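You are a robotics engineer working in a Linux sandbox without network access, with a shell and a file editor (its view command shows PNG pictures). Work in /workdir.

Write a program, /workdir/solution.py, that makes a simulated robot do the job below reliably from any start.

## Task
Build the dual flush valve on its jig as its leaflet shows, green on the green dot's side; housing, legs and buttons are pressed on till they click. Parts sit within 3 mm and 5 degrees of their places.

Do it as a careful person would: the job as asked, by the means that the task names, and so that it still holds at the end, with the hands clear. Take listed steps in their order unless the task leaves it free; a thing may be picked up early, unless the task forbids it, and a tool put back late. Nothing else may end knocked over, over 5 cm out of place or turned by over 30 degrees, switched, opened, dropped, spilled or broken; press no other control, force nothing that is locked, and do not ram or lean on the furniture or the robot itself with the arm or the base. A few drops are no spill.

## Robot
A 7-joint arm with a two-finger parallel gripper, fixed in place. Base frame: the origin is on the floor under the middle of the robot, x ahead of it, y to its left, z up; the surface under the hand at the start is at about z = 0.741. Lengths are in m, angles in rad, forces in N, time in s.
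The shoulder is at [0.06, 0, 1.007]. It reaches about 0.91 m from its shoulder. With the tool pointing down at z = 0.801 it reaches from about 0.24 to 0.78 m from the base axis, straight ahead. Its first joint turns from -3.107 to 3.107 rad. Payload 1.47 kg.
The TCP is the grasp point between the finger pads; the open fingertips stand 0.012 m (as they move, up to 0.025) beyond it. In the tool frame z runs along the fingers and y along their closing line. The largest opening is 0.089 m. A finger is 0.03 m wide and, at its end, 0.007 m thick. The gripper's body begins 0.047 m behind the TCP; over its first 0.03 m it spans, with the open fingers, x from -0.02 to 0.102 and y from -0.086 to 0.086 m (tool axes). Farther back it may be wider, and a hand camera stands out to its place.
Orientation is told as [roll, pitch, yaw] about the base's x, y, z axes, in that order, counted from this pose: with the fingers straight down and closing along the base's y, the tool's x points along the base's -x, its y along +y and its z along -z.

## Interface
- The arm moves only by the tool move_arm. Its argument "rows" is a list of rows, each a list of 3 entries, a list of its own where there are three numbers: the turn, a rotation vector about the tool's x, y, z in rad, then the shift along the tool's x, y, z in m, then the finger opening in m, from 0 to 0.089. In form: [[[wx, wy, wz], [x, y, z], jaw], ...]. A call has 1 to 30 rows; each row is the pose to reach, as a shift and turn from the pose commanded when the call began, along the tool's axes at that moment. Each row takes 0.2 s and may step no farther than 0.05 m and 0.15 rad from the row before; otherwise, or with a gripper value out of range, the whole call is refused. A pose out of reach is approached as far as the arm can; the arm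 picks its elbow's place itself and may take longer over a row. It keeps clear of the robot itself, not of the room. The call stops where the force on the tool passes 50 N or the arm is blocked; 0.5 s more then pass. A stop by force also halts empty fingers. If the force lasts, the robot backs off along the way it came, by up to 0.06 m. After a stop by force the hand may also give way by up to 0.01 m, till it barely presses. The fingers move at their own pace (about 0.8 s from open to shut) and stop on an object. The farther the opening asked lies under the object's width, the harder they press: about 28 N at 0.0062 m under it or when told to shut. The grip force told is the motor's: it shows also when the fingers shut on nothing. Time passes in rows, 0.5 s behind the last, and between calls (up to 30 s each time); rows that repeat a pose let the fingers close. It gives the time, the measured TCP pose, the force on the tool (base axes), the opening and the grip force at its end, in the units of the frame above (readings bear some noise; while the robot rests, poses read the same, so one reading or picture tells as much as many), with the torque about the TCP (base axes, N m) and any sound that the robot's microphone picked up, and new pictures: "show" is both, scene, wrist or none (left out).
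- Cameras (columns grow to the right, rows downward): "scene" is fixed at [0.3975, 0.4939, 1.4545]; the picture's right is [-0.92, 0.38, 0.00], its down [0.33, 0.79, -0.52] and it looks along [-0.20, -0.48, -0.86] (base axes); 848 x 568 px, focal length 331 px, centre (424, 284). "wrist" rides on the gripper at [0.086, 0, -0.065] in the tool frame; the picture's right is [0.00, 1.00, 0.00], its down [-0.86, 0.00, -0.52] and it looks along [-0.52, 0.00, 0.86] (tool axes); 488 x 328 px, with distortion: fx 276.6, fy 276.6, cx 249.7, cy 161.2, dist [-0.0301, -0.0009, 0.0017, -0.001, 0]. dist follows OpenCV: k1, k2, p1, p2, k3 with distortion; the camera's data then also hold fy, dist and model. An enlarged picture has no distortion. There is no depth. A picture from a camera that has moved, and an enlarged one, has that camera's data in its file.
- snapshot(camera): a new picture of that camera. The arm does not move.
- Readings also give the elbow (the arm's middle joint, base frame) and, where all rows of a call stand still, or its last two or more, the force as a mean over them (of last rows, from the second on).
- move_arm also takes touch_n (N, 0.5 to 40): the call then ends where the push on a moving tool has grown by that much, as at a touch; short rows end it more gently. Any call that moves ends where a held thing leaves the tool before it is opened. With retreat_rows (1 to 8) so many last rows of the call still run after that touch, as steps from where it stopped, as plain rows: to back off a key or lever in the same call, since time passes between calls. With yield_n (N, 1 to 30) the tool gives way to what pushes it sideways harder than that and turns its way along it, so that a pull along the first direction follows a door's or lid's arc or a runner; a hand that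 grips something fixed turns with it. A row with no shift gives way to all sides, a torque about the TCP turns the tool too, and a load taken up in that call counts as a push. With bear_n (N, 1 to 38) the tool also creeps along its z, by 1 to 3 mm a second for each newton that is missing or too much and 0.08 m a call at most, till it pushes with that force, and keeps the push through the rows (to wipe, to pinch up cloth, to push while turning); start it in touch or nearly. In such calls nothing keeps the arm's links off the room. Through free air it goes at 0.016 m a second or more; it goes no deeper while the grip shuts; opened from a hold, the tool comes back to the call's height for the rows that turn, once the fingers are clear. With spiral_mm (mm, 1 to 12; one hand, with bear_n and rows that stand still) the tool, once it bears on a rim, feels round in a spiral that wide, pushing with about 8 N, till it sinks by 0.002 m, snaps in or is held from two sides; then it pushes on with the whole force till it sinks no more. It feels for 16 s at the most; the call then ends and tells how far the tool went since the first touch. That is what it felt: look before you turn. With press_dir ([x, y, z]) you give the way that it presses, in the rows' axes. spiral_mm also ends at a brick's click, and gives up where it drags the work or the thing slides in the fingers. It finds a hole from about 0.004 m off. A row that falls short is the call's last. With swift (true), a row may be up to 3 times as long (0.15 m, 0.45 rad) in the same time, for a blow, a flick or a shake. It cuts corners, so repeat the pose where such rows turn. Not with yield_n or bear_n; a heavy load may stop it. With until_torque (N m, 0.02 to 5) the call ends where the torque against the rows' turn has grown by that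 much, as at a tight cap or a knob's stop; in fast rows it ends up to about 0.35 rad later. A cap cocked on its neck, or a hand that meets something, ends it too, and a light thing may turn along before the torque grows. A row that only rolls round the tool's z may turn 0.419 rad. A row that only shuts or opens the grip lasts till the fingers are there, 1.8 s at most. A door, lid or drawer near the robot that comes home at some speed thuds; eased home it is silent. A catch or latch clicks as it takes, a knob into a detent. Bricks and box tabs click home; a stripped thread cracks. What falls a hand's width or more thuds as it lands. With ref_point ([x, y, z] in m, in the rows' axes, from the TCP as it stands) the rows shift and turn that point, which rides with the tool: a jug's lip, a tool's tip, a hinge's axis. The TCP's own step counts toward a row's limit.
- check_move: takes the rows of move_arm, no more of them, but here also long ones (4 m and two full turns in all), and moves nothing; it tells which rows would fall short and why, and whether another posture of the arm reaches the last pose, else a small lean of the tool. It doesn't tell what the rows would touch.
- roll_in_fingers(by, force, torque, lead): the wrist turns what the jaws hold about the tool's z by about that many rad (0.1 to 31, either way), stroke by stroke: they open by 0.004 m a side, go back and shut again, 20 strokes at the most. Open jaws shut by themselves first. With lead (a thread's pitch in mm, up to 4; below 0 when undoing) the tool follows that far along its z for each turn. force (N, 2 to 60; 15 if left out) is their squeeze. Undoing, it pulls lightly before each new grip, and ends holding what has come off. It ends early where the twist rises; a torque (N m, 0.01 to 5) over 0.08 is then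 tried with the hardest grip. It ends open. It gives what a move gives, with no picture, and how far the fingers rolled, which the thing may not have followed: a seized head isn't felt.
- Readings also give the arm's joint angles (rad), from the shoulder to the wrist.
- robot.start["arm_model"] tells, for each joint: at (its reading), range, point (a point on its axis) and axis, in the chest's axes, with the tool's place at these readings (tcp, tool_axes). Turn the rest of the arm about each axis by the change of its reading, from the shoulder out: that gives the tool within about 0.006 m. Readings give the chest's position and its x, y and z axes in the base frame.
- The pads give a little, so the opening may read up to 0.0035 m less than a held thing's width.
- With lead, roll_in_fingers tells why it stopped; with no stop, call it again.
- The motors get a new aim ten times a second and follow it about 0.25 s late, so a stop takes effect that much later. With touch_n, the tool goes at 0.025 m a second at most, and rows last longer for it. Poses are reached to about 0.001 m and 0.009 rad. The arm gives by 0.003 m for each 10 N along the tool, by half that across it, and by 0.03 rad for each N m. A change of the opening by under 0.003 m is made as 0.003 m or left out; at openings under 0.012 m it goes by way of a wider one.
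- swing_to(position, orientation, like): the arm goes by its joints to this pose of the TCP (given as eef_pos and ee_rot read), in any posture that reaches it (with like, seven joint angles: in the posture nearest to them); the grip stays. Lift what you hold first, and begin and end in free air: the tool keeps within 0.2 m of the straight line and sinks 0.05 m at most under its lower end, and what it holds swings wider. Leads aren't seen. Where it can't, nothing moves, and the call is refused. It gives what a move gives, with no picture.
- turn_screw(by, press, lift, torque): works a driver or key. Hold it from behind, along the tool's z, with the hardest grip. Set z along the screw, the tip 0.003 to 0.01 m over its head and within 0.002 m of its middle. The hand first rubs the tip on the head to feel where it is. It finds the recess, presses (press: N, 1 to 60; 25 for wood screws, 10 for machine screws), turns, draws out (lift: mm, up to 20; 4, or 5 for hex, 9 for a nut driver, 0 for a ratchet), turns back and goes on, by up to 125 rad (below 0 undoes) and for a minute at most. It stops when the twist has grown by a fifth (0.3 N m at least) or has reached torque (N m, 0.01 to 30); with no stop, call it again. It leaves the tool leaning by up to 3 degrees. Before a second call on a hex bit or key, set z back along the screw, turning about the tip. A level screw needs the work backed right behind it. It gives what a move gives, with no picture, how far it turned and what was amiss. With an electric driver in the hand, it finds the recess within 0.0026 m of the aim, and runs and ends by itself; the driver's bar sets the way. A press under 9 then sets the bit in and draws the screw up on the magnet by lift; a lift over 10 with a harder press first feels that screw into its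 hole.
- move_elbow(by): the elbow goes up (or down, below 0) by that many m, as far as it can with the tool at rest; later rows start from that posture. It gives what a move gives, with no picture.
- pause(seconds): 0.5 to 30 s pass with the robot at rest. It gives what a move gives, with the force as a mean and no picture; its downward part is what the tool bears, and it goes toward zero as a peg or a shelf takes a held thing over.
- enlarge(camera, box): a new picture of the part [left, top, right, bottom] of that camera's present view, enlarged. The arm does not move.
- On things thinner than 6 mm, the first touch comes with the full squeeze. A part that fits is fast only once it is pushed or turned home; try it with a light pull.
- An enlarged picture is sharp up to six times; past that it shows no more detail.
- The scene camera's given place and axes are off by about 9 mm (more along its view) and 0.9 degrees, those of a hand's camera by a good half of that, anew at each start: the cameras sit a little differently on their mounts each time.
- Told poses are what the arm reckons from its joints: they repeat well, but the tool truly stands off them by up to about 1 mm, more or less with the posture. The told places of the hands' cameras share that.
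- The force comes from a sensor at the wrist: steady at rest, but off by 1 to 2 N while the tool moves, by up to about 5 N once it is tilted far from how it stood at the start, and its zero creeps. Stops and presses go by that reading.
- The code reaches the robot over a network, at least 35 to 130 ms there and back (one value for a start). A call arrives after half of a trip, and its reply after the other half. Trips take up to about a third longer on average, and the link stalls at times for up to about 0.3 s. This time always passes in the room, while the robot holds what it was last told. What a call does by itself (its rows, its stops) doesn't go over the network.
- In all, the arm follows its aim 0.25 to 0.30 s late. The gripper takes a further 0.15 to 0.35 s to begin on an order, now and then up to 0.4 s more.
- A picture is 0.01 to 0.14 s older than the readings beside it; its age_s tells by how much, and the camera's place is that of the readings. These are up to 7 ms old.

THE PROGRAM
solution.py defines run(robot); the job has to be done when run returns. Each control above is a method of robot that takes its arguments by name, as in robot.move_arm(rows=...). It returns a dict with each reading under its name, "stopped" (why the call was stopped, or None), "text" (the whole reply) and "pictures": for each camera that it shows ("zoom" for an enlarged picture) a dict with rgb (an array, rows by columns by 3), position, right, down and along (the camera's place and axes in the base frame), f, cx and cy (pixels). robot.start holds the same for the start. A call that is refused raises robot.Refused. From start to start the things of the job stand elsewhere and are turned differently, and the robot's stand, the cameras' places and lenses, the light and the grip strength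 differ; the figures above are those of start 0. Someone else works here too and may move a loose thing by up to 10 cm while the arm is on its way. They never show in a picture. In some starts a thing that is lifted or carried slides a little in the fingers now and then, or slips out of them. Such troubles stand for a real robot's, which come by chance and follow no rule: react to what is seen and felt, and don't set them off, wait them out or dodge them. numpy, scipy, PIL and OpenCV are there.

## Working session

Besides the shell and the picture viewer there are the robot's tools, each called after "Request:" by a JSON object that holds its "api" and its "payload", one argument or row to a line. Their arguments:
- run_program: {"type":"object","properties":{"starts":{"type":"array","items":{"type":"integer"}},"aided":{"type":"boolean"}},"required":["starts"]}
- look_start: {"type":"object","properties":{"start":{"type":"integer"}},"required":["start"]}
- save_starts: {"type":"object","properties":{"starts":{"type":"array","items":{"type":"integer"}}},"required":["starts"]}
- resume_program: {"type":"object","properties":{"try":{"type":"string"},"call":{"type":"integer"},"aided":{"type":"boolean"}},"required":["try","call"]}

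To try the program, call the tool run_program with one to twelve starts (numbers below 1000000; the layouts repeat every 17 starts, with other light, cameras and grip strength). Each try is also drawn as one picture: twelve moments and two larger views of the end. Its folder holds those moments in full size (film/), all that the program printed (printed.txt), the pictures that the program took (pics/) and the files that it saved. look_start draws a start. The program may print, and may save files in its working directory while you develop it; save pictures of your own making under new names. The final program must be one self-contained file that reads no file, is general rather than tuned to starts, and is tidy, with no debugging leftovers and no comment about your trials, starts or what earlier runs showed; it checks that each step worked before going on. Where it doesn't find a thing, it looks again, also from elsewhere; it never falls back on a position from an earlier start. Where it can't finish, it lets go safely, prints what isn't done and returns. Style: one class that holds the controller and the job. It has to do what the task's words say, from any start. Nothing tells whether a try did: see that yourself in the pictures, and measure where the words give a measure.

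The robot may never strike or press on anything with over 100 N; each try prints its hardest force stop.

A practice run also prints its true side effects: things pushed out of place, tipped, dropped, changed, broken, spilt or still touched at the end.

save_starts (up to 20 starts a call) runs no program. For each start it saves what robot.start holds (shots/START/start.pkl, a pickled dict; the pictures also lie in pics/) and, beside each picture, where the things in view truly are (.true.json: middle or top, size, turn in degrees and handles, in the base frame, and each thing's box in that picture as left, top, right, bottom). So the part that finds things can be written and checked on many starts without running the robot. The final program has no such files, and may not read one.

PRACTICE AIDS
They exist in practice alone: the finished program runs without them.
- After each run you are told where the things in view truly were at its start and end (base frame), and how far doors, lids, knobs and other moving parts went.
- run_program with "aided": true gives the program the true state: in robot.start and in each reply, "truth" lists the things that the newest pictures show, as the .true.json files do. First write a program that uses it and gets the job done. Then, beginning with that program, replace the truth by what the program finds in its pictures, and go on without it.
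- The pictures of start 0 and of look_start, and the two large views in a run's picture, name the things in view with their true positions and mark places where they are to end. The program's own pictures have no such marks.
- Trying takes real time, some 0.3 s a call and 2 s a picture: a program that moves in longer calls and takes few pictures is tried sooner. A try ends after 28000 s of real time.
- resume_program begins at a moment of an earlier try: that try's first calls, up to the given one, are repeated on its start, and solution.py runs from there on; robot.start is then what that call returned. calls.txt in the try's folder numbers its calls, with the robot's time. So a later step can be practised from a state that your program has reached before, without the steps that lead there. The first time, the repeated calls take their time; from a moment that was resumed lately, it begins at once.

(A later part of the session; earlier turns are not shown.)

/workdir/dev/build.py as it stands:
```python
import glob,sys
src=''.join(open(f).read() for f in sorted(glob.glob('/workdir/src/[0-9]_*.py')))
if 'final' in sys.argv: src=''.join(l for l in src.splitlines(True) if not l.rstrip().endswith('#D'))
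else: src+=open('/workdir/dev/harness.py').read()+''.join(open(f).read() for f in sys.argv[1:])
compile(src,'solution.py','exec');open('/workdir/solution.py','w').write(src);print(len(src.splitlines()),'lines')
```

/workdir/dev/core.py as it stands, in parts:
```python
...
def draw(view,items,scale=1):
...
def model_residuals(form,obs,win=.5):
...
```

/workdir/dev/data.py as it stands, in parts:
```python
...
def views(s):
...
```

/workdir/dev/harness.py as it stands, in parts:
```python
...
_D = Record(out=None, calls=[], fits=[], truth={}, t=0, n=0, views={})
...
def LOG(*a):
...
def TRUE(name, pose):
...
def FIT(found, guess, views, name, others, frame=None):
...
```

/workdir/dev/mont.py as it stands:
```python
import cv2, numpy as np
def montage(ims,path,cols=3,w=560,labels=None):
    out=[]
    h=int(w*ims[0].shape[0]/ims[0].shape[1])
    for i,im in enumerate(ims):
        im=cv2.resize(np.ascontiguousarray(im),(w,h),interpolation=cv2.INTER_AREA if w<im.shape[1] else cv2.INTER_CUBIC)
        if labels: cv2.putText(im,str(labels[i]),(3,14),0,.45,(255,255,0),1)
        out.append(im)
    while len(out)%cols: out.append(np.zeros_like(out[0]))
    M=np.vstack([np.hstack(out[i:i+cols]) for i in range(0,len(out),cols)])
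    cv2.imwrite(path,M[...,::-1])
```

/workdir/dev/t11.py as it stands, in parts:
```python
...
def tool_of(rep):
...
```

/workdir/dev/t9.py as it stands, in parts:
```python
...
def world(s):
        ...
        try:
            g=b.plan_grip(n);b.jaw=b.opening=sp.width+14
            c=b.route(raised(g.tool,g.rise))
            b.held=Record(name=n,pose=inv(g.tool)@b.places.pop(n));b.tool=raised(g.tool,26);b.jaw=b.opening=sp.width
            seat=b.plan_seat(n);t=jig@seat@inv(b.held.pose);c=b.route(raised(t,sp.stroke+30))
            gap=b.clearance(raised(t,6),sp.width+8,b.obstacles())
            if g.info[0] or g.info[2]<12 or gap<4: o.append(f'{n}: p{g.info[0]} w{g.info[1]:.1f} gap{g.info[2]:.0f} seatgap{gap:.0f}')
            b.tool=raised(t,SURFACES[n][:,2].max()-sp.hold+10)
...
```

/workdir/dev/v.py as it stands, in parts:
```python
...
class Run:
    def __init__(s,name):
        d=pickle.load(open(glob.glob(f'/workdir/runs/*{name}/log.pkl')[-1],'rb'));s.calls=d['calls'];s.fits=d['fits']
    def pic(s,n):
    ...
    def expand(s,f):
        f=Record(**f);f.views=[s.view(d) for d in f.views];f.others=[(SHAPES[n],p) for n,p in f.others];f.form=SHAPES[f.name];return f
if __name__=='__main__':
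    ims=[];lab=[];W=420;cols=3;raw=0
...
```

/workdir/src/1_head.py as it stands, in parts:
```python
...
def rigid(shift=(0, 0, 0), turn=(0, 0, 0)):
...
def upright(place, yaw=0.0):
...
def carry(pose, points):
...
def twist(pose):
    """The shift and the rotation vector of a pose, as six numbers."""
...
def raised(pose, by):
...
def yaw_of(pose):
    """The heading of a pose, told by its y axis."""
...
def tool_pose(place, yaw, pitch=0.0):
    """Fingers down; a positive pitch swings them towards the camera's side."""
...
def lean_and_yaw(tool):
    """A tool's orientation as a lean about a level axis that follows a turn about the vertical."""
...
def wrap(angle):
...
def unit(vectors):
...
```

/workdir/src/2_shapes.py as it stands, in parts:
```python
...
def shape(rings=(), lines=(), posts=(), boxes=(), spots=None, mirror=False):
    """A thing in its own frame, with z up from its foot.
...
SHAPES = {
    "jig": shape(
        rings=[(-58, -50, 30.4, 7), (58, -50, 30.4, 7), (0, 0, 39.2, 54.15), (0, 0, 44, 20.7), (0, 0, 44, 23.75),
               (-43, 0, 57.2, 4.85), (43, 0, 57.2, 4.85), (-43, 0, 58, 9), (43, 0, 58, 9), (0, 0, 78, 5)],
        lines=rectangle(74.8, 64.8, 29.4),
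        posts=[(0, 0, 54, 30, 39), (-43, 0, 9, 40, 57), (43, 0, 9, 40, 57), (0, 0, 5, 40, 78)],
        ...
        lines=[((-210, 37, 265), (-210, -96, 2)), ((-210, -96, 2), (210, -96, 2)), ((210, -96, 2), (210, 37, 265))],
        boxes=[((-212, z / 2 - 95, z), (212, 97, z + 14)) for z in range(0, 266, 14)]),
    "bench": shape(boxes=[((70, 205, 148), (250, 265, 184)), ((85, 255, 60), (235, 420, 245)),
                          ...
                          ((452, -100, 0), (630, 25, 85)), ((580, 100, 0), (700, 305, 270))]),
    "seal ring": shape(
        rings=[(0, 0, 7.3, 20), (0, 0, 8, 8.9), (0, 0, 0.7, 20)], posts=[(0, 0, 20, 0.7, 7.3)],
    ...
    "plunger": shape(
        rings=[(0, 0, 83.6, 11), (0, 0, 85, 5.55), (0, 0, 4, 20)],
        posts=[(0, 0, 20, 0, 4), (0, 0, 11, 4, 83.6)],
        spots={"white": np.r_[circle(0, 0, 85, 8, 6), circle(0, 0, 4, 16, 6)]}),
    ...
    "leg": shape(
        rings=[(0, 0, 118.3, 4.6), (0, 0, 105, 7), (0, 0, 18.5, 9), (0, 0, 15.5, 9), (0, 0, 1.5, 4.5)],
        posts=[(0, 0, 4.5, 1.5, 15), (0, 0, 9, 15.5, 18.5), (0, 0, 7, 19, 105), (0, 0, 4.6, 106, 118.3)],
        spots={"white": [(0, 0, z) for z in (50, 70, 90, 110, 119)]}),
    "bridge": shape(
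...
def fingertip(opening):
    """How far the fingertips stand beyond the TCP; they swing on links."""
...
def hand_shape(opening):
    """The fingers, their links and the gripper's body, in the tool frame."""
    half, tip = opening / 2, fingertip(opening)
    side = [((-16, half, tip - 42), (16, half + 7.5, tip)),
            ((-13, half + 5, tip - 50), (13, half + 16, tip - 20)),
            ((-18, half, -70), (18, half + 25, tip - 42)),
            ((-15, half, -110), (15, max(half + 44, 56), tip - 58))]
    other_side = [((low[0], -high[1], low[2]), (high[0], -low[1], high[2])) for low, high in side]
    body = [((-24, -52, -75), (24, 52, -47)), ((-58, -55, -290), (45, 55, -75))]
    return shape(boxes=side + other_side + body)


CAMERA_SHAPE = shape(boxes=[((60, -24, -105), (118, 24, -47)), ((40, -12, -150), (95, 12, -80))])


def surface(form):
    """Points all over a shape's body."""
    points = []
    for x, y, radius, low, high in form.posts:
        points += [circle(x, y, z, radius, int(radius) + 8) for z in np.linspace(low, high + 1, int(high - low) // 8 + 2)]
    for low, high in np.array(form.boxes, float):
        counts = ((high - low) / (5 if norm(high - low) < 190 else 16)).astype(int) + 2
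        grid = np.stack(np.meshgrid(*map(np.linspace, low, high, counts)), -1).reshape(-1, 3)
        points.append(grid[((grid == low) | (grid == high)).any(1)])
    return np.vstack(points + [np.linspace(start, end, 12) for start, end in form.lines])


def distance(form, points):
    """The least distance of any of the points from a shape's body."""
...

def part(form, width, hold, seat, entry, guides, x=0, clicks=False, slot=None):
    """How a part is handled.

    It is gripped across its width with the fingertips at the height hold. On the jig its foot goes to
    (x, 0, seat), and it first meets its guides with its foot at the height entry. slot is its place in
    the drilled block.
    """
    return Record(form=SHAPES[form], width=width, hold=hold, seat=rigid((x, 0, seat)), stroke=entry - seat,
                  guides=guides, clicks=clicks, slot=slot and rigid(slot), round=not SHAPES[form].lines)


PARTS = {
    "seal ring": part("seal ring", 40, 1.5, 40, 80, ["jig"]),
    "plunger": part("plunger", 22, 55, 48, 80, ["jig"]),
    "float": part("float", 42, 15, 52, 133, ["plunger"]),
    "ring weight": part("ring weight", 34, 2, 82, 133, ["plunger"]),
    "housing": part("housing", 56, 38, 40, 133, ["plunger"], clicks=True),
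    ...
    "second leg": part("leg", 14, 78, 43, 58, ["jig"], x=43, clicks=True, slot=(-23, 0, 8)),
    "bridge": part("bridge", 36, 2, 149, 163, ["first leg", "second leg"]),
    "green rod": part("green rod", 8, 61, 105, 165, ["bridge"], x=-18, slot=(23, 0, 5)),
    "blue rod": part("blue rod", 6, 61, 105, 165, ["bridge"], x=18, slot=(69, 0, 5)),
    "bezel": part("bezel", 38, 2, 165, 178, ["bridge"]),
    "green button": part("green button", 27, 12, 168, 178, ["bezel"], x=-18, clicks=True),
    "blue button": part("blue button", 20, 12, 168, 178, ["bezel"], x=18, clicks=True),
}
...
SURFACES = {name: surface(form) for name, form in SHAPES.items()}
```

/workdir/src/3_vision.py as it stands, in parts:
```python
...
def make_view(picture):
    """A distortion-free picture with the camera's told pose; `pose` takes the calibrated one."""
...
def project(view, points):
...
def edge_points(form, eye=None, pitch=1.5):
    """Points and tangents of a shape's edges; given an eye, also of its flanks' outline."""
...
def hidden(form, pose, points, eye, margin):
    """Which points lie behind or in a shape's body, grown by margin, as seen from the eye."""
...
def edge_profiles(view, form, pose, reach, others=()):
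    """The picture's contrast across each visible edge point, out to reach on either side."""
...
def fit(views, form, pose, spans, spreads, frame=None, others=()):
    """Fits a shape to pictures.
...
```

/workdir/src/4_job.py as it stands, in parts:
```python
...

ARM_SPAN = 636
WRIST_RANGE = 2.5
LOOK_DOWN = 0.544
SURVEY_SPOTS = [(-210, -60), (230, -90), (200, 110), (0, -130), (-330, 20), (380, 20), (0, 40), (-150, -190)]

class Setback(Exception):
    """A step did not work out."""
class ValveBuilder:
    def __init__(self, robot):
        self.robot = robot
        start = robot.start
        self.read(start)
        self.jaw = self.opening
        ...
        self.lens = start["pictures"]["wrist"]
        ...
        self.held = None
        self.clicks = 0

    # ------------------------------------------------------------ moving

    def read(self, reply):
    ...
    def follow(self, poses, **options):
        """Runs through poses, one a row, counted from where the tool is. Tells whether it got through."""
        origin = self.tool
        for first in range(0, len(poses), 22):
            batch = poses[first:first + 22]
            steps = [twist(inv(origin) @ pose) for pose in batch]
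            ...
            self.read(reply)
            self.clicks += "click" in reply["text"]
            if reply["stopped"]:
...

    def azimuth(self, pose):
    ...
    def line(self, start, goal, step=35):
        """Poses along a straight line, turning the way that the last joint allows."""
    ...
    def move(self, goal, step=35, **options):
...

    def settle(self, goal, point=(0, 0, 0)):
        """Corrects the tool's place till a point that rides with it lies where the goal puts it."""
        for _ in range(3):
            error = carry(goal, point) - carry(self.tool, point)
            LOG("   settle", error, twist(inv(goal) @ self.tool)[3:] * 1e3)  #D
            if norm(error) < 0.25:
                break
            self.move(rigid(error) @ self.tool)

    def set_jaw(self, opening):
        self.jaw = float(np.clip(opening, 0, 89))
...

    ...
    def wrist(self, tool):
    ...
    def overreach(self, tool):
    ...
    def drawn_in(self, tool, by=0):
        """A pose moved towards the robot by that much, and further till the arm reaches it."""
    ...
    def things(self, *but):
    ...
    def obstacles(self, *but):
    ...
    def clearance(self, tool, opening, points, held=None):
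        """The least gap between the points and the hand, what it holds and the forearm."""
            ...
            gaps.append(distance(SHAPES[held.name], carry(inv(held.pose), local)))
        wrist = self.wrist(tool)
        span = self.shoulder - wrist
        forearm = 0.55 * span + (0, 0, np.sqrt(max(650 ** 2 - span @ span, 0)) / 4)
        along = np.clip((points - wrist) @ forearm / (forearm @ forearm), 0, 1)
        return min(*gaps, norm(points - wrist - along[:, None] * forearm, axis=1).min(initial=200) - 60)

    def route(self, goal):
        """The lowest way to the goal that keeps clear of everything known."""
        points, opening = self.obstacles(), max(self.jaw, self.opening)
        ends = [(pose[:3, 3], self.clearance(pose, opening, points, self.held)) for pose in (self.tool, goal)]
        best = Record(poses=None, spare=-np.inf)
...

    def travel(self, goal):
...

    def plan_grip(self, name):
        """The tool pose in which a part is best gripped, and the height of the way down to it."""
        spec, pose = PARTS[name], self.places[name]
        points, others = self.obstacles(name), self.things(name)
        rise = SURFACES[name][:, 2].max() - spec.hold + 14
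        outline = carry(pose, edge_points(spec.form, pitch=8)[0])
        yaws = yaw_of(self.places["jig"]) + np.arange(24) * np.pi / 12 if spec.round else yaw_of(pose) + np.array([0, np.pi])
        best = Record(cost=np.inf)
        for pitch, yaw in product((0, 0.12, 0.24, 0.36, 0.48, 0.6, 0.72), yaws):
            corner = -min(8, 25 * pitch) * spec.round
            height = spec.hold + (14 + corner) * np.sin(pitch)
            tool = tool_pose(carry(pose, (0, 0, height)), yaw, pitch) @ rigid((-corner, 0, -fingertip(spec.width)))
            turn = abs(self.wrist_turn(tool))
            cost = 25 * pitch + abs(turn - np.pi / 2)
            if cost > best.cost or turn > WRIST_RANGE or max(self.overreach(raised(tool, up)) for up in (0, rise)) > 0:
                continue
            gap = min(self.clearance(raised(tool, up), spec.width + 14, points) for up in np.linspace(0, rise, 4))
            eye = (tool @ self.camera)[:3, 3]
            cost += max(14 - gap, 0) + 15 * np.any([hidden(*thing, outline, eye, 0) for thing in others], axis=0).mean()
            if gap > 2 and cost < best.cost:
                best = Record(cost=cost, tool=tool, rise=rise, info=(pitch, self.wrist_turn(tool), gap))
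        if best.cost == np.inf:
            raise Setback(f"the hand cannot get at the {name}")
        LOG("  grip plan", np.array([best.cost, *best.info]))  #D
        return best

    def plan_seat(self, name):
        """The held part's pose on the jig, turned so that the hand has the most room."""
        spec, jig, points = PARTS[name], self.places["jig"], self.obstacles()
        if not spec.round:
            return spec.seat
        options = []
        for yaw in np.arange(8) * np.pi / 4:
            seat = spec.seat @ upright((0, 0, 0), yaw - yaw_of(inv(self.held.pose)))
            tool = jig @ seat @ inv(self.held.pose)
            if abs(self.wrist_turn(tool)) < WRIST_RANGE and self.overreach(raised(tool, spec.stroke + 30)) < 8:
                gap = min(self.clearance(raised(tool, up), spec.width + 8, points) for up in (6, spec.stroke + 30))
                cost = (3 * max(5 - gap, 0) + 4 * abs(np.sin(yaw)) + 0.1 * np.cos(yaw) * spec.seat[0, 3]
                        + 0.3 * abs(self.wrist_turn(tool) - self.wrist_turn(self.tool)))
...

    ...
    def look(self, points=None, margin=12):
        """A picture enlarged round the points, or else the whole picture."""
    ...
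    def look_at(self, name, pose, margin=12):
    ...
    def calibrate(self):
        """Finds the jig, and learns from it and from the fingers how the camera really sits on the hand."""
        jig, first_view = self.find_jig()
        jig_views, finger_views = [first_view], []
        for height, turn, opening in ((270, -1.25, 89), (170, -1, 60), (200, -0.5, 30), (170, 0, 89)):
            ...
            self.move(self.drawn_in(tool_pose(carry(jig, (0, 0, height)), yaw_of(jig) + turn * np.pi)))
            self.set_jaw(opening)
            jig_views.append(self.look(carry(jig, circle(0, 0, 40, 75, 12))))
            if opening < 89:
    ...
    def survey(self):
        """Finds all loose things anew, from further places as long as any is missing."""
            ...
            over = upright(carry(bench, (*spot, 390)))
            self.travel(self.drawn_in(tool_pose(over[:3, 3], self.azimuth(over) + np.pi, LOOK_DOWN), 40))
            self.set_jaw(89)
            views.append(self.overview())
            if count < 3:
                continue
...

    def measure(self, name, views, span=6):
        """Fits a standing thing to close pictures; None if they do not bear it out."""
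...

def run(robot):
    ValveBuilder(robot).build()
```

```bash
cd /workdir && python3 - <<'E'
import re
s=open('src/2_shapes.py').read()
def rep(a,b):
    global s
    assert s.count(a)==1,(s.count(a),a)
    s=s.replace(a,b)
def between(a,b,new):
    global s
    i=s.index(a);j=s.index(b,i);s=s[:i]+new+s[j:]
between('        boxes=[((-212, z / 2','    "seal ring": shape(','''        boxes=[((-211, z / 2 - 96, z), (211, z / 2 - 78, z + 14)) for z in range(0, 266, 14)]
        + [((-211, -90, 0), (211, 97, 4)), ((-140, -20, 0), (140, 75, 150))]),
    "bench": shape(boxes=[((77, 216, 159), (243, 229, 173)), ((144, 210, 150), (176, 245, 182)),
                          ((122, 238, 125), (198, 300, 215)), ((87, 255, 205), (233, 400, 252)),
                          ((-600, 288, 0), (700, 400, 125)), ((315, 288, 125), (700, 400, 330)),
                          ((452, -100, 0), (630, 25, 85)), ((580, 100, 0), (700, 288, 270))]),
''')
rep('''rings=[(0, 0, 83.6, 11), (0, 0, 85, 5.55), (0, 0, 4, 20)],
        posts=[(0, 0, 20, 0, 4), (0, 0, 11, 4, 83.6)],''','''rings=[(0, 0, 83.6, 11), (0, 0, 85, 5.55), (0, 0, 4.5, 20), (0, 0, 0.5, 20)],
        posts=[(0, 0, 20, 0.5, 4.5), (0, 0, 11, 5, 83.6)],''')
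between('    side = [((-16, half','    other_side','''    side = [((-16, half, tip - 42), (16, half + 7.5, tip)),
            ((-13, half + 5, tip - 50), (13, half + 15, tip - 20)),
            ((-18, half + 3, -70), (18, half + 25, tip - 42)),
            ((-10, half, -110), (10, max(half + 44, 56), tip - 58))]
''')
rep('body = [((-24, -52, -75), (24, 52, -47)), ((-58, -55, -290), (45, 55, -75))]\n    return shape(boxes=side + other_side + body)',
 'body = [((-24, -52, -80), (24, 52, -47)), ((-35, -53, -140), (35, 53, -80)), ((-58, -18, -126), (-30, 18, -86))]\n    return shape(boxes=side + other_side + body, posts=[(0, 0, 46, -295, -140)])')
between('CAMERA_SHAPE =','\n\n\ndef surface','CAMERA_SHAPE = shape(boxes=[((68, -16, -103), (110, 16, -58)), ((58, -7, -125), (85, 7, -95)),\n                            ((35, -7, -145), (62, 7, -108))])')
rep('counts = ((high - low) / (5 if norm(high - low) < 190 else 16))','counts = ((high - low) / (5 if norm(high - low) < 210 else 16))')
rep('part("float", 42, 15, 52,','part("float", 42, 15, 53,');rep('34, 2, 82,','34, 2, 83,')
rep('8, 61, 105','8, 56, 105');rep('6, 61, 105','6, 56, 105')
rep('guides, x=0, clicks=False, slot=None):','guides, x=0, clicks=False, slot=None, drop=0):')
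rep('''(x, 0, seat), and it first meets its guides with its foot at the height entry. slot is its place in
    the drilled block.''','''(x, 0, seat); it first meets its guides with its foot at the height entry, and where the fingers
    cannot follow, it is let go by drop above its seat. slot is its place in the drilled block.''')
rep('guides=guides, clicks=clicks, slot','guides=guides, clicks=clicks, drop=drop, slot')
rep('40, 1.5, 40, 80, ["jig"]','40, 1.5, 40, 80, ["jig"], drop=2.5')
rep('slot=(23, 0, 5))','slot=(23, 0, 5), drop=5)');rep('slot=(69, 0, 5))','slot=(69, 0, 5), drop=5)')
open('src/2_shapes.py','w').write(s)

s=open('src/4_job.py').read()
rep('self.clicks += "click" in reply["text"]','self.clicked |= any(sound in str(reply.get("heard")) for sound in ("snap", "click"))')
rep('        self.clicks = 0\n\n','        self.clicked = False\n\n')
rep('''        for first in range(0, len(poses), 22):
            batch = poses[first:first + 22]''','''        size = 30 if "touch_n" in options else 22
        for first in range(0, len(poses), size):
            batch = poses[first:first + size]''')
between('    def settle(','    def set_jaw','''    def settle(self, goal, point=(0, 0, 0)):
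        """Moves, and corrects the tool's place till a point that rides with it lies where the goal puts it."""
        self.move(goal, 8)
        for _ in range(2):
            error = carry(goal, point) - carry(self.tool, point)
            if norm(error[:2]) > 0.6:
                self.move(rigid(0.7 * error) @ self.tool)

''')
between('        wrist = self.wrist(tool)\n        span','    def route','''        wrist = self.wrist(tool)
        span = self.shoulder - wrist
        forearm = 0.55 * span + (0, 0, np.sqrt(max(650 ** 2 - span @ span, 0)) / 4)
        hinge = 100 * unit(np.cross(span, tool[:3, 2]))
        for start, axis in ((wrist, forearm), (wrist - hinge / 2, hinge)):
            along = np.clip((points - start) @ axis / (axis @ axis), 0, 1)
            gaps.append(norm(points - start - along[:, None] * axis, axis=1).min(initial=200) - 52)
        return min(gaps)

''')
rep('ARM_SPAN = 636','ARM_SPAN = 638')
between('    def plan_grip','    def plan_seat','''    def plan_grip(self, name):
        """The tool pose and the opening with which a part is best gripped.

        Far or cramped parts call for a leaning hand. An oblong part may be gripped askew: it then turns
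        into line as the fingers close.
        """
        spec, pose = PARTS[name], self.places[name]
        points, others = self.obstacles(name), self.things(name)
        rise = SURFACES[name][:, 2].max() - spec.hold + 14
        outline = carry(pose, edge_points(spec.form, pitch=8)[0])
        best = Record(cost=np.inf)
        for pitch, turn, play in product(np.arange(0, 0.8, 0.11), np.arange(24) * np.pi / 12, (14, 6)):
            skew = 0 if spec.round else wrap(2 * turn) / 2
            corner = -min(8, 25 * pitch) * spec.round
            height = spec.hold + (14 + corner) * np.sin(pitch)
            tool = tool_pose(carry(pose, (0, 0, height)), yaw_of(pose) + turn, pitch)
            tool = tool @ rigid((-corner, 0, -fingertip(spec.width)))
            opening = (spec.width + 32 * abs(np.sin(skew))) / np.cos(skew) + play
            wrist_turn = abs(self.wrist_turn(tool))
            cost = 25 * pitch + 12 * abs(skew) + abs(wrist_turn - np.pi / 2) + (14 - play) / 4
            if (cost > best.cost or abs(skew) > 0.8 or wrist_turn > WRIST_RANGE or opening > 89
                    or max(self.overreach(raised(tool, up)) for up in (0, rise)) > 0):
                continue
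            gap = min(self.clearance(raised(tool, up), opening, points) for up in np.linspace(0, rise, 4))
            turned = pose @ upright((0, 0, 0), skew)
            if abs(skew) > 0.1:
                gap = min(gap, distance(spec.form, carry(inv(turned), points)))
            eye = (tool @ self.camera)[:3, 3]
            cost += 1.5 * max(12 - gap, 0) + 15 * np.any([hidden(*thing, outline, eye, 0) for thing in others], 0).mean()
            if gap > 1 and cost < best.cost:
                best = Record(cost=cost, tool=tool, rise=rise, opening=opening, turned=turned)
                best.info = (pitch, self.wrist_turn(tool), gap, skew, play)  #D
        if best.cost == np.inf:
            raise Setback(f"the hand cannot get at the {name}")
        LOG("  grip plan", np.array([best.cost, *best.info]))  #D
        return best

''')
rep('            self.set_jaw(opening)\n            jig_views','            jig_views')
rep('''            self.travel(self.drawn_in(tool_pose(over[:3, 3], self.azimuth(over) + np.pi, LOOK_DOWN), 40))
            self.set_jaw(89)
''','''            self.travel(self.drawn_in(tool_pose(over[:3, 3], self.azimuth(over) + np.pi, LOOK_DOWN), 40))
            if self.jaw < 89:
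                self.set_jaw(89)
''')
between('    def measure(','def run(robot)','''    def measure(self, name, view, span=6):
        """Corrects a standing thing's place by a close picture. Tells whether the picture bears it out."""
        form, others = SHAPES[name], self.things(name)
        turn = span / 60 if form.lines else 0
        found = fit([view], form, self.places[name], (span, span, 0, 0, 0, turn), (9, 9, 0, 0, 0, 3 * turn), others=others)
        LOG("  measure", name, FIT(found, self.places[name], [view], name, others), TRUE(name, found.pose))  #D
        if found.support < 0.5 or found.share < 0.2:
            return False
        self.places[name] = found.pose
        return True

    # ------------------------------------------------------------ handling

    def check_hold(self):
        if self.held and self.opening < self.held.opening - 2:
            name, self.held = self.held.name, None
            raise Setback(f"the {name} slipped out of the fingers")

    def fit_in_hand(self, view, pose, frame, spans, spreads):
        found = fit([view], SHAPES[self.held.name], view.tool @ pose, spans, spreads, view.tool @ frame, self.things())
        LOG("  in hand", FIT(found, view.tool @ pose, [view], self.held.name, self.things(), view.tool @ frame), TRUE(self.held.name, found.pose))  #D
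        return inv(view.tool) @ found.pose if found.support > 0.45 else pose

    def pick(self, name):
        spec = PARTS[name]
        if name not in self.places:
            self.survey()
        if name not in self.places:
            raise Setback(f"the {name} is nowhere to be seen")
        grip, planned = self.plan_grip(name), self.places[name]
        self.jaw = grip.opening
        self.travel(raised(grip.tool, grip.rise))
        if not self.measure(name, self.look_at(name, planned, 25)):
            del self.places[name]
            raise Setback(f"the {name} is no longer where it was")
        change = self.places[name] @ inv(planned)
        tool, above = change @ grip.tool, raised(change @ grip.tool, grip.rise)
        self.follow(self.line(self.tool, above, 4) + self.line(above, tool, 4.5), touch_n=4)
        if self.tool[2, 3] > tool[2, 3] + 3:
            self.move(above, 5)
            raise Setback(f"the fingers met something on their way to the {name}")
        self.set_jaw(spec.width - (6 if name == "seal ring" else 14))
        LOG("  gripped", self.opening, _D.calls[-1][2]["grasp_force"], self.force, twist(inv(tool) @ self.tool)[:3])  #D
        self.places[name] = change @ grip.turned
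        if abs(self.opening - spec.width + 1) > 3 or not self.measure(name, self.look_at(name, self.places[name]), 4):
            self.set_jaw(grip.opening)
            self.move(above, 5)
            raise Setback(f"the fingers did not get hold of the {name}")
        origin = self.places.pop(name)
        self.held = Record(name=name, pose=inv(self.tool) @ origin, origin=origin, opening=self.opening)
        self.move(raised(self.tool, 26 if spec.slot is not None else 12), 5)
        self.check_hold()

    def aim_at_guides(self, name):
        """The jig's pose as the things that guide the held part stand now."""
        spec, jig = PARTS[name], self.places["jig"]
        view = self.look(np.vstack([carry(self.places[guide], SURFACES[guide]) for guide in spec.guides]))
        view.blockers.append((spec.form, self.tool @ self.held.pose))
        shifts = []
        for guide in spec.guides:
            self.measure(guide, view, 2)
            nominal = PARTS[guide].seat if guide in PARTS else np.eye(4)
            shifts.append((self.places[guide] @ inv(nominal) @ spec.seat - jig @ spec.seat)[:3, 3] * (1, 1, 0))
        return rigid(np.mean(shifts, axis=0)) @ jig

    def insert(self, name):
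        spec, held = PARTS[name], self.held
        seat = self.plan_seat(name)
        self.travel(raised(self.places["jig"] @ seat @ inv(held.pose), spec.stroke + 30))
        self.check_hold()
        pads = rigid(carry(held.pose, (0, 0, (spec.hold + min(SURFACES[name][:, 2].max(), spec.hold + 36)) / 2)))
        held.pose = self.fit_in_hand(self.look_at(name, self.tool @ held.pose), held.pose, pads,
                                     (0, 0, 6, 0, 0.12, 0), (0.05, 0.3, 5, 0.003, 0.1, 0.003))
        seat = self.aim_at_guides(name) @ seat
        for hop in HOPS:
            tool = seat @ inv(held.pose) @ rigid((*hop, 0))
            self.settle(raised(tool, spec.stroke + 4), held.pose[:3, 3])
            self.move(raised(self.tool, -spec.stroke - 4 + (spec.drop or -7)), 1.6, touch_n=6)
            height = (self.tool @ held.pose)[2, 3] - seat[2, 3]
            LOG("  lowered", hop, self.force @ self.places["jig"][:3, :3], (self.tool @ held.pose - seat)[:3, 3] @ self.places["jig"][:3, :3], TRUE(name, seat))  #D
            self.check_hold()
            if height < spec.drop + 4:
                break
            self.move(raised(self.tool, spec.stroke + 4 - height), 4)
            foot = rigid(held.pose[:3, 3])
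            held.pose = self.fit_in_hand(self.look_at(name, self.tool @ held.pose), held.pose, pads,
                                         (0, 0, 6, 0, 0.12, 0), (0.05, 0.3, 5, 0.003, 0.1, 0.003))
        else:
            raise Setback(f"the {name} does not go onto its seat")
        self.set_jaw(spec.width + 7)
        self.held = None
        self.move(raised(self.tool, SURFACES[name][:, 2].max() - spec.hold + 8), 7)
        self.places[name] = self.places["jig"] @ spec.seat
        self.mounted.append(name)

    def press(self, name):
        """Presses on a part's top with the fingertips till it clicks, without pushing it sideways."""
        spec = PARTS[name]
        self.set_jaw(31 if name == "housing" else 0)
        tip = (0, 0, fingertip(self.jaw))
        top = carry(self.places[name], (0, 0, max(ring[2] for ring in spec.form.rings)))
        self.settle(tool_pose(top + (0, 0, tip[2] + 7), lean_and_yaw(self.tool)[1]), tip)
        rest, spot, depth = self.force, carry(self.tool, tip), 6
        self.move(raised(self.tool, -depth), 2)
        inward = unit((self.shoulder - top) * (1, 1, 0))
        while not self.clicked and (self.force - rest)[2] < 40 and depth < 45:
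            sideways = 0.15 * (self.force - rest) + 0.5 * (spot - carry(self.tool, tip)) + 0.3 * inward
            shift = np.array([*sideways[:2], -2.5])
            self.follow([rigid(shift / 2) @ self.tool, rigid(shift) @ self.tool])
            depth += 2.5
            LOG("  pressed", (carry(self.tool, tip) - top) @ self.places["jig"][:3, :3], (self.force - rest) @ self.places["jig"][:3, :3], sideways @ self.places["jig"][:3, :2])  #D
            total = locals().get("total", 0) + shift
        self.move(rigid(-locals().get("total", np.zeros(3))) @ self.tool, 5)
        self.move(raised(self.tool, 14), 7)
        if not self.clicked:
            raise Setback(f"the {name} did not click")

    def build(self):
        self.calibrate()
        for name, spec in PARTS.items():
            for attempt in range(3):
                try:
                    LOG("==", name, attempt)  #D
                    self.clicked = False
                    if name not in self.mounted:
                        self.pick(name)
                        self.insert(name)
                    if spec.clicks:
                        self.press(name)
                    if not self.measure(name, self.look_at(name, self.places[name]), 3):
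                        LOG("UNVERIFIED")  #D
                    break
                except Setback as setback:
                    print(setback)
                    LOG("SETBACK", setback)  #D
                    if self.held:
                        return
            else:
                return


''')
rep('''SURVEY_SPOTS =''','''HOPS = [(0, 0), (0, 0), (1.5, 0), (-1.5, 0), (0, 1.2), (0, -1.2), (3, 0), (-3, 0)]
SURVEY_SPOTS =''')
open('src/4_job.py','w').write(s)
s=open('dev/t9.py').read()
rep("b.jaw=b.opening=sp.width+14","b.jaw=b.opening=g.opening")
rep("pose=inv(g.tool)@b.places.pop(n));b.tool=raised(g.tool,26)","pose=inv(g.tool)@g.turned);b.places.pop(n);b.tool=raised(g.tool,26 if sp.slot is not None else 12)")
rep("seatgap{gap:.0f}')","k{g.info[3]:.1f} o{g.info[4]} sg{gap:.0f}')");rep("p{g.info[0]}","p{g.info[0]:.2f}");rep("g.info[2]<12","g.info[2]<9 or abs(g.info[3])>.1")
open('dev/t9.py','w').write(s)
E
cat > dev/ed.py <<'E'
class Ed:
    def __init__(e,f): e.f='/workdir/'+f; e.s=open(e.f).read()
    def rep(e,a,b):
        assert e.s.count(a)==1,(e.s.count(a),a); e.s=e.s.replace(a,b); e.save()
    def between(e,a,b,new):
        assert e.s.count(a)==1,(e.s.count(a),a); i=e.s.index(a);j=e.s.index(b,i);e.s=e.s[:i]+new+e.s[j:]; e.save()
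    def save(e): open(e.f,'w').write(e.s)
H,S,V,J=(Ed('src/'+n+'.py') for n in('1_head','2_shapes','3_vision','4_job'))
E
cd dev && python3 t9.py
```

```text
0 15s bridge: p0.55 w-0.5 gap11 k0.5 o14 sg27; green rod: p0.00 w-1.4 gap29 k0.0 o14 sg2; blue rod: p0.00 w-1.6 gap38 k0.0 o14 sg2; green button: p0.77 w1.3 gap16 k0.0 o14 sg7
1 7s green rod: p0.00 w-1.7 gap25 k0.0 o14 sg2; blue rod: p0.00 w-1.6 gap38 k0.0 o14 sg2; green button: p0.44 w0.4 gap50 k0.0 o14 sg8
2 8s bridge: p0.44 w-1.0 gap12 k0.3 o14 sg28; green rod: p0.00 w1.6 gap25 k0.0 o14 sg2; blue rod: p0.00 w1.7 gap38 k0.0 o14 sg2
3 8s green rod: p0.00 w-1.6 gap24 k0.0 o14 sg2; blue rod: p0.00 w1.6 gap26 k0.0 o14 sg2
4 11s green rod: p0.00 w-1.7 gap21 k0.0 o14 sg2; blue rod: p0.00 w-1.6 gap38 k0.0 o14 sg2; blue button: !!the hand cannot get at the blue button [106. 209.   0.]
5 8s green rod: p0.00 w-1.6 gap25 k0.0 o14 sg2; blue rod: p0.00 w-1.5 gap38 k0.0 o14 sg2
6 8s green rod: p0.00 w1.5 gap29 k0.0 o14 sg2; blue rod: p0.00 w1.6 gap38 k0.0 o14 sg2
7 7s plunger: p0.11 w-1.5 gap50 k0.0 o14 sg33; green rod: p0.11 w-1.2 gap23 k0.0 o14 sg2; blue rod: p0.22 w0.9 gap37 k0.0 o14 sg1
8 8s green rod: p0.00 w1.5 gap29 k0.0 o14 sg2; blue rod: p0.00 w1.6 gap38 k0.0 o14 sg2; blue button: p0.44 w0.5 gap38 k0.0 o14 sg7
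9 9s bridge: p0.00 w0.3 gap2 k0.0 o6 sg27; green rod: p0.00 w-1.7 gap21 k0.0 o14 sg2; blue rod: p0.00 w-1.6 gap38 k0.0 o14 sg2; bezel: p0.11 w-0.3 gap11 k0.0 o14 sg10
10 11s first leg: p0.55 w1.0 gap11 k0.0 o14 sg20; green rod: p0.00 w1.6 gap21 k0.0 o14 sg2; blue rod: p0.00 w1.5 gap38 k0.0 o14 sg2
11 9s bridge: p0.00 w2.3 gap32 k-0.3 o14 sg27; green rod: p0.00 w1.6 gap25 k0.0 o14 sg2; blue rod: p0.00 w1.4 gap38 k0.0 o14 sg2; blue button: p0.44 w0.2 gap9 k0.0 o14 sg7
12 9s bridge: p0.33 w-0.5 gap37 k0.0 o14 sg29; green rod: p0.00 w1.6 gap25 k0.0 o14 sg2; blue rod: p0.00 w1.5 gap38 k0.0 o14 sg2; green button: !!the hand cannot get at the green button [200. 197.   0.]
13 6s first leg: p0.11 w1.5 gap20 k0.0 o14 sg20; second leg: p0.11 w-1.1 gap25 k0.0 o14 sg20; bridge: p0.33 w-0.5 gap8 k0.5 o14 sg29; green rod: p0.11 w-1.0 gap23 k0.0 o14 sg2; blue rod: p0.22 w-0.9 gap37 k0.0 o14 sg1
14 8s green rod: p0.00 w-1.6 gap25 k0.0 o14 sg2; blue rod: p0.00 w1.6 gap38 k0.0 o14 sg2
15 7s green rod: p0.00 w1.6 gap29 k0.0 o14 sg2; blue rod: p0.00 w-1.7 gap38 k0.0 o14 sg2
16 14s first leg: p0.44 w0.7 gap2 k0.0 o14 sg22; second leg: p0.44 w1.0 gap16 k0.0 o14 sg22; green rod: p0.00 w1.9 gap15 k0.0 o14 sg2; blue rod: p0.00 w1.7 gap38 k0.0 o14 sg2
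```

```bash
cd /workdir/dev && cat > t13.py <<'E'
# (r,z) edge map of a round part: mean contrast of each candidate ring over observations
from v import *
def rzmap(obs,form,rs,zs):
    M=np.zeros((len(zs),len(rs)));N=M.copy()
    for v,pose,others in obs:
        for i,z in enumerate(zs):
            for j,r in enumerate(rs):
                f=shape(rings=[(0,0,z,r)],posts=form.posts,boxes=form.boxes,mirror=True);p=edge_profiles(v,f,pose,0,others)
                if p: c=p.contrast[:,len(p.offsets)//2];M[i,j]+=(c/(c+10)).mean();N[i,j]+=1
    return M/np.maximum(N,1)
if __name__=='__main__':
    r=Run('007_start5');f=r.fit(167,0);held=inv(f.views[0].tool)@f.pose;fix=inv(f.views[0].told)@f.views[0].pose
    print(f.pose[2,3]-r.fit(171).pose[2,3])
    from t11 import tool_of
    q=Run('009_start5');t=tool_of(q.calls[0][2]);ims=[]
    for n in (3,4):
        v=make_view(q.pic(n));v.pose=v.told@fix
        form=shape(rings=[(0,0,120,2.5),(0,0,118,4.5),(0,0,105,6.3),(0,0,104.3,7),(0,0,105,4.5)],posts=[(0,0,7,19,104.3),(0,0,4.5,105,118)])
        g=fit([v],form,t@held,(0,1,1,0,0,0),(0,1,1,0,0,0),t);print(twist(inv(t@held)@g.pose),g.support)
        model_residuals(form,[(v,g.pose)],.3);ims.append(draw(v,[(form,g.pose)]))
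    f=r.fit(170);u=project(f.views[0],carry(f.pose,(0,0,15))).astype(int);im=r.pic(170)['rgb'][max(u[1]-27,0):max(u[1]-27,0)+54,u[0]-40:u[0]+40];ims.append(im)
    montage(ims,'a.png',3,488)
E
python3 t13.py
```

```text
8.14149193295043
[-0.08 -0.59 -0.81  0.   -0.    0.  ] 0.6860079004317042
(0, 0, 120, 2.5) unseen
(0, 0, 118, 4.5) unseen
(0, 0, 105, 6.3) -> [  0.02   0.06 105.01   6.28] w 0.43 rms 0.24
(0, 0, 104.3, 7) -> [  0.01  -0.04 104.32   7.08] w 0.71 rms 0.15
(0, 0, 105, 4.5) -> [ -0.06  -0.1  104.94   4.43] w 0.44 rms 0.19
[ 0.04  0.24 -1.47  0.   -0.    0.  ] 0.6376539267222892
(0, 0, 120, 2.5) -> [ -0.05  -0.01 119.92   2.56] w 0.44 rms 0.18
(0, 0, 118, 4.5) -> [  0.03  -0.07 118.06   4.55] w 0.48 rms 0.15
(0, 0, 105, 6.3) -> [ -0.08  -0.13 104.93   6.45] w 0.74 rms 0.06
(0, 0, 104.3, 7) -> [  0.04  -0.03 104.34   6.89] w 0.74 rms 0.14
(0, 0, 105, 4.5) -> [ -0.02  -0.02 104.98   4.51] w 0.83 rms 0.10
```

View /workdir/dev/a.png

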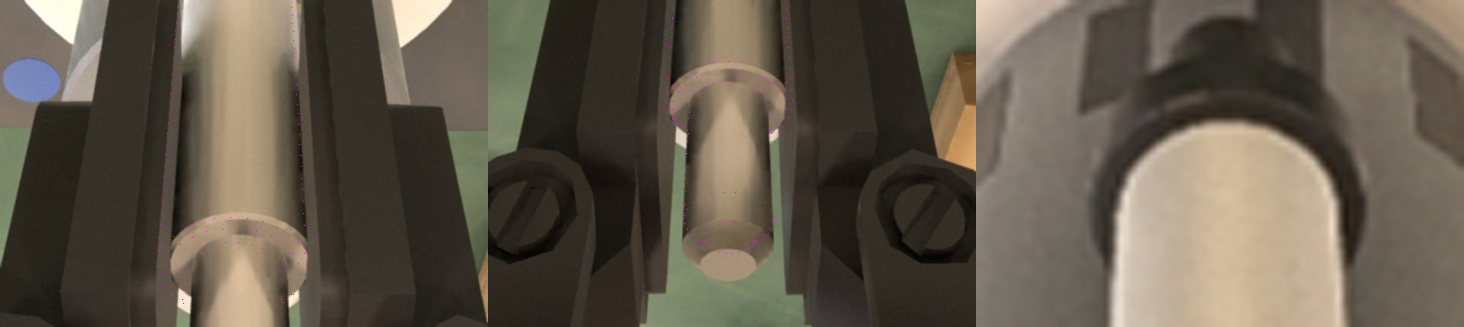

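```bash
cd /workdir/dev && python3 - <<'E'
from t13 import *
top=shape(rings=[(0,0,120,2.5),(0,0,118,4.5)],posts=[(0,0,7,22,100),(0,0,4.5,106,118)])
obs=[]
for name,ns in (('007_start5',(163,167,200,203,196)),('007_start3',(167,172,203,208,201))):
    r=Run(name)
    for f in r.fits:
        if 'leg' in f['name'] and abs(f['pose'][2,2]-1)<1e-7 and f['support']>.65:
            f=r.expand(f);P=f.pose.copy();P[2,3]=f.guess[2,3];g=fit(f.views,top,P,(3,3,0,0,0,0),(9,9,0,0,0,0),others=f.others);print(f.n,round(g.support,2),((g.pose-P)[:3,3]@f.views[0].tool[:3,:3])[:2],end='; ');obs.append((f.views[0],g.pose,f.others))
def scan(obs,form,r,zs):
    M=rzmap(obs,form,[r],zs)[:,0];print('\nr',r,' '.join(f'{z:.1f}:{m*100:.0f}' for z,m in zip(zs,M)),end='')
scan(obs,top,7,np.arange(100,107,.4));scan(obs,top,6.3,np.arange(100,107,.4));scan(obs,top,4.5,np.arange(100,107,.4))
b=shape(posts=[(0,0,7,15,100)]);scan(obs,b,7,np.arange(16,25,.5));scan(obs,b,9,np.arange(13,23,.5))
E
```

```text
162 0.83 [-1.22 -0.01]; 167 0.7 [-1.93  0.14]; 198 0.85 [-1.25  0.  ]; 203 0.77 [ 0.1  -0.03]; 167 0.81 [-0.86 -0.01]; 172 0.8 [-1.59 -0.1 ]; 203 0.81 [-0.8  -0.02]; 208 0.74 [-1.37 -0.05]; 
r 7 100.0:32 100.4:36 100.8:50 101.2:67 101.6:65 102.0:62 102.4:54 102.8:41 103.2:35 103.6:33 104.0:34 104.4:33 104.8:33 105.2:33 105.6:33 106.0:35 106.4:35 106.8:34
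r 6.3 100.0:43 100.4:48 100.8:45 101.2:37 101.6:37 102.0:30 102.4:27 102.8:30 103.2:32 103.6:35 104.0:34 104.4:36 104.8:38 105.2:37 105.6:36 106.0:35 106.4:35 106.8:35
r 4.5 100.0:31 100.4:30 100.8:29 101.2:34 101.6:47 102.0:51 102.4:48 102.8:42 103.2:38 103.6:37 104.0:36 104.4:35 104.8:35 105.2:36 105.6:36 106.0:37 106.4:37 106.8:36
r 7 16.0:55 16.5:54 17.0:55 17.5:57 18.0:59 18.5:66 19.0:79 19.5:85 20.0:87 20.5:87 21.0:85 21.5:81 22.0:75 22.5:69 23.0:59 23.5:52 24.0:48 24.5:46
r 9 13.0:0 13.5:0 14.0:0 14.5:0 15.0:0 15.5:0 16.0:76 16.5:70 17.0:66 17.5:62 18.0:61 18.5:61 19.0:64 19.5:65 20.0:64 20.5:63 21.0:62 21.5:61 22.0:59 22.5:58
```

```bash
cd /workdir/dev && python3 - <<'E'
from ed import *
S.between('        rings=[(0, 0, 118.3, 4.6)','        spots={"white": [(0, 0, z) for z in (50','''        rings=[(0, 0, 120, 2.5), (0, 0, 118, 4.5), (0, 0, 101.4, 7), (0, 0, 20, 7), (0, 0, 19.6, 9), (0, 0, 15.4, 9),
               (0, 0, 2, 4.5)],
        posts=[(0, 0, 4.5, 2, 15), (0, 0, 9, 15.4, 19.6), (0, 0, 7, 20, 101.4), (0, 0, 4.5, 102, 118)],
''')
S.rep('36, 2, 149, 163','36, 2, 145, 163')
S.rep('8, 56, 105, 165','8, 57.5, 105, 161');S.rep('6, 56, 105, 165','6, 57.5, 105, 161')
S.rep('(23, 0, 5), drop=5','(23, 0, 5)');S.rep('(69, 0, 5), drop=5','(69, 0, 5)')
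S.rep('38, 2, 165, 178','38, 2, 161, 178');S.rep('27, 12, 168','27, 11, 164');S.rep('20, 12, 168','20, 11, 164')
J.rep('product(np.arange(0, 0.8, 0.11), np','product(sorted(np.arange(-5, 7) * 0.11, key=abs), np')
J.rep('corner = -min(8, 25 * pitch) * spec.round','corner = np.clip(25 * pitch, -8, 8) * spec.round')
J.rep('(14 + corner) * np.sin(pitch)','(14 - abs(corner)) * abs(np.sin(pitch))')
J.rep('rigid((-corner, 0,','rigid((corner, 0,')
J.rep('cost = 25 * pitch +','cost = max(25 * pitch, -30 * pitch) +')
J.s=J.s.replace('(0.05, 0.3, 5,','(0.15, 0.3, 5,');J.save()
E
cat > /tmp/chk.py <<'E'
from core import *
for p in (.44,-.44):
    c=np.clip(25*p,-8,8);t=tool_pose((0,0,10+(14-abs(c))*abs(np.sin(p))),0,p)@rigid((c,0,-25));print(p,carry(t,[(14,0,25),(-14,0,25)]))
E
PYTHONPATH=. python3 /tmp/chk.py
```

```text
Traceback (most recent call last):
  File "/tmp/chk.py", line 1, in <module>
    from core import *
  File "/workdir/dev/core.py", line 2, in <module>
    exec(compile(''.join(open(f).read() for f in sorted(glob.glob('/workdir/src/[0-9]_*.py'))+['/workdir/dev/harness.py']),'/workdir/solution.py','exec'))
    ~~~~^^^^^^^^^^^^^^^^^^^^^^^^^^^^^^^^^^^^^^^^^^^^^^^^^^^^^^^^^^^^^^^^^^^^^^^^^^^^^^^^^^^^^^^^^^^^^^^^^^^^^^^^^^^^^^^^^^^^^^^^^^^^^^^^^^^^^^^^^^^^^^^^^^
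  File "/workdir/solution.py", line 9, in <module>
    import cv2
ModuleNotFoundError: No module named 'cv2'
```

```bash
cd /workdir/dev && cp /tmp/chk.py chk.py && python3 chk.py; sed -i 's/or gap<4/or gap<1/' t9.py; python3 t9.py; cd ..; python3 dev/build.py
```

```text
0.44 [[-19.9    0.    21.93]
 [  5.43   0.    10.  ]]
-0.44 [[-5.43  0.   10.  ]
 [19.9   0.   21.93]]
0 16s bridge: p0.55 w-0.5 gap11 k0.5 o14 sg25; green button: p-0.33 w-2.1 gap13 k0.0 o6 sg7
1 8s green button: p0.44 w0.4 gap50 k0.0 o14 sg7
2 8s bridge: p0.44 w-1.0 gap12 k0.3 o14 sg26
3 8s 
4 12s blue button: !!the hand cannot get at the blue button [106. 209.   0.]
5 8s 
6 8s 
7 6s plunger: p0.11 w-1.5 gap50 k0.0 o14 sg33; green rod: p0.11 w-1.2 gap23 k0.0 o14 sg7; blue rod: p0.22 w0.9 gap39 k0.0 o14 sg7
8 7s blue button: p0.44 w0.5 gap38 k0.0 o14 sg6
9 10s bridge: p0.00 w0.3 gap2 k0.0 o6 sg24; bezel: p0.11 w-0.3 gap11 k0.0 o14 sg10
10 12s first leg: p-0.33 w-2.4 gap10 k0.0 o14 sg13
11 9s bridge: p0.00 w2.3 gap32 k-0.3 o14 sg24; blue button: p0.44 w0.2 gap9 k0.0 o14 sg6
12 11s bridge: p0.33 w-0.5 gap37 k0.0 o14 sg26; green button: p-0.55 w-2.3 gap11 k0.0 o14 sg7
13 6s first leg: p0.11 w1.5 gap21 k0.0 o14 sg20; second leg: p0.11 w-1.1 gap25 k0.0 o14 sg20; bridge: p0.33 w-0.5 gap8 k0.5 o14 sg26; green rod: p0.11 w-1.0 gap23 k0.0 o14 sg7; blue rod: p0.22 w-0.9 gap39 k0.0 o14 sg7
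14 9s bezel: p-0.11 w-1.5 gap14 k0.0 o14 sg10
15 8s 
16 18s first leg: p0.44 w0.7 gap2 k0.0 o14 sg22; second leg: p-0.22 w-2.4 gap15 k0.0 o14 sg14
1057 lines
```

```bash
cd /workdir/dev && cat > t14.py <<'E'
from t9 import *
s=int(sys.argv[1]);name=sys.argv[2];b=world(s);jig=b.places['jig']
for n,sp in PARTS.items():
    if n==name: break
    b.places[n]=jig@sp.seat
spec,pose=PARTS[name],b.places[name];print(carry(inv(jig),b.shoulder),carry(inv(jig),b.places['leaflet'][:3,3]))
R=[]
for pitch,turn in product(np.arange(-5,10)*.11,np.arange(48)*np.pi/24):
    c=np.clip(25*pitch,-8,8);tool=tool_pose(carry(pose,(0,0,spec.hold+(14-abs(c))*abs(np.sin(pitch)))),yaw_of(jig)+turn,pitch)@rigid((c,0,-25))
    rise=SURFACES[name][:,2].max()-spec.hold+14
    g=min((b.clearance(raised(tool,u),spec.width+6,carry(p,SURFACES[n])),n,u) for n,p in b.places.items() if n in('bench','leaflet','bridge','second leg','housing') and n!=name for u in (0,rise))
    R.append((g[0],pitch,b.wrist_turn(tool),b.overreach(raised(tool,rise)),g[1],g[2]))
for p in np.arange(-5,10)*.11:
    print('; '.join('%.0f p%.2f w%.2f o%.0f %s %.0f'%r for r in sorted([r for r in R if abs(r[1]-p)<.01],reverse=True)[:3] if r[0]>0))
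E
python3 t14.py 4 "blue button" | grep .; python3 t14.py 16 "first leg" | grep .
```

```text
[  33.79 -495.18  276.9 ] [-184.58  184.75    0.  ]
7 p-0.55 w-2.91 o-125 bench 26; 4 p-0.55 w-2.77 o-120 bench 26; 1 p-0.55 w-3.04 o-128 bridge 0
4 p0.99 w0.51 o-160 bridge 0; 3 p0.99 w0.64 o-147 bench 0; 1 p0.99 w0.77 o-130 bench 0
[  32.74 -489.69  268.  ] [-152.03  198.79    0.  ]
7 p-0.55 w2.99 o-155 second leg 0; 4 p-0.55 w3.13 o-157 second leg 0; 3 p-0.55 w2.86 o-151 leaflet 0
4 p-0.44 w3.13 o-131 second leg 0; 4 p-0.44 w-2.50 o-108 bench 0; 1 p-0.44 w-3.03 o-130 second leg 0
3 p-0.33 w-2.63 o-92 bench 0; 2 p-0.33 w-2.76 o-97 second leg 0; 1 p-0.33 w-3.03 o-102 second leg 0
2 p-0.22 w-2.76 o-72 bench 0; 1 p-0.22 w-2.90 o-74 second leg 0; 0 p-0.22 w-3.03 o-76 leaflet 0
1 p-0.11 w-2.90 o-48 leaflet 0
4 p0.44 w0.64 o-108 bench 0; 1 p0.44 w0.51 o-116 second leg 0
6 p0.55 w-0.15 o-155 bench 0; 4 p0.55 w-0.02 o-157 second leg 0; 3 p0.55 w-0.28 o-151 leaflet 0
8 p0.66 w-0.15 o-178 second leg 0; 5 p0.66 w-0.02 o-180 second leg 0; 4 p0.66 w-0.28 o-173 leaflet 0
10 p0.77 w-0.15 o-197 second leg 0; 6 p0.77 w-0.02 o-199 second leg 0; 5 p0.77 w-0.28 o-193 leaflet 0
11 p0.88 w-0.15 o-213 leaflet 0; 7 p0.88 w-0.02 o-215 second leg 0; 5 p0.88 w-0.28 o-208 leaflet 0
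11 p0.99 w-0.15 o-224 leaflet 0; 9 p0.99 w-0.02 o-226 second leg 0; 5 p0.99 w-0.28 o-220 leaflet 0
```

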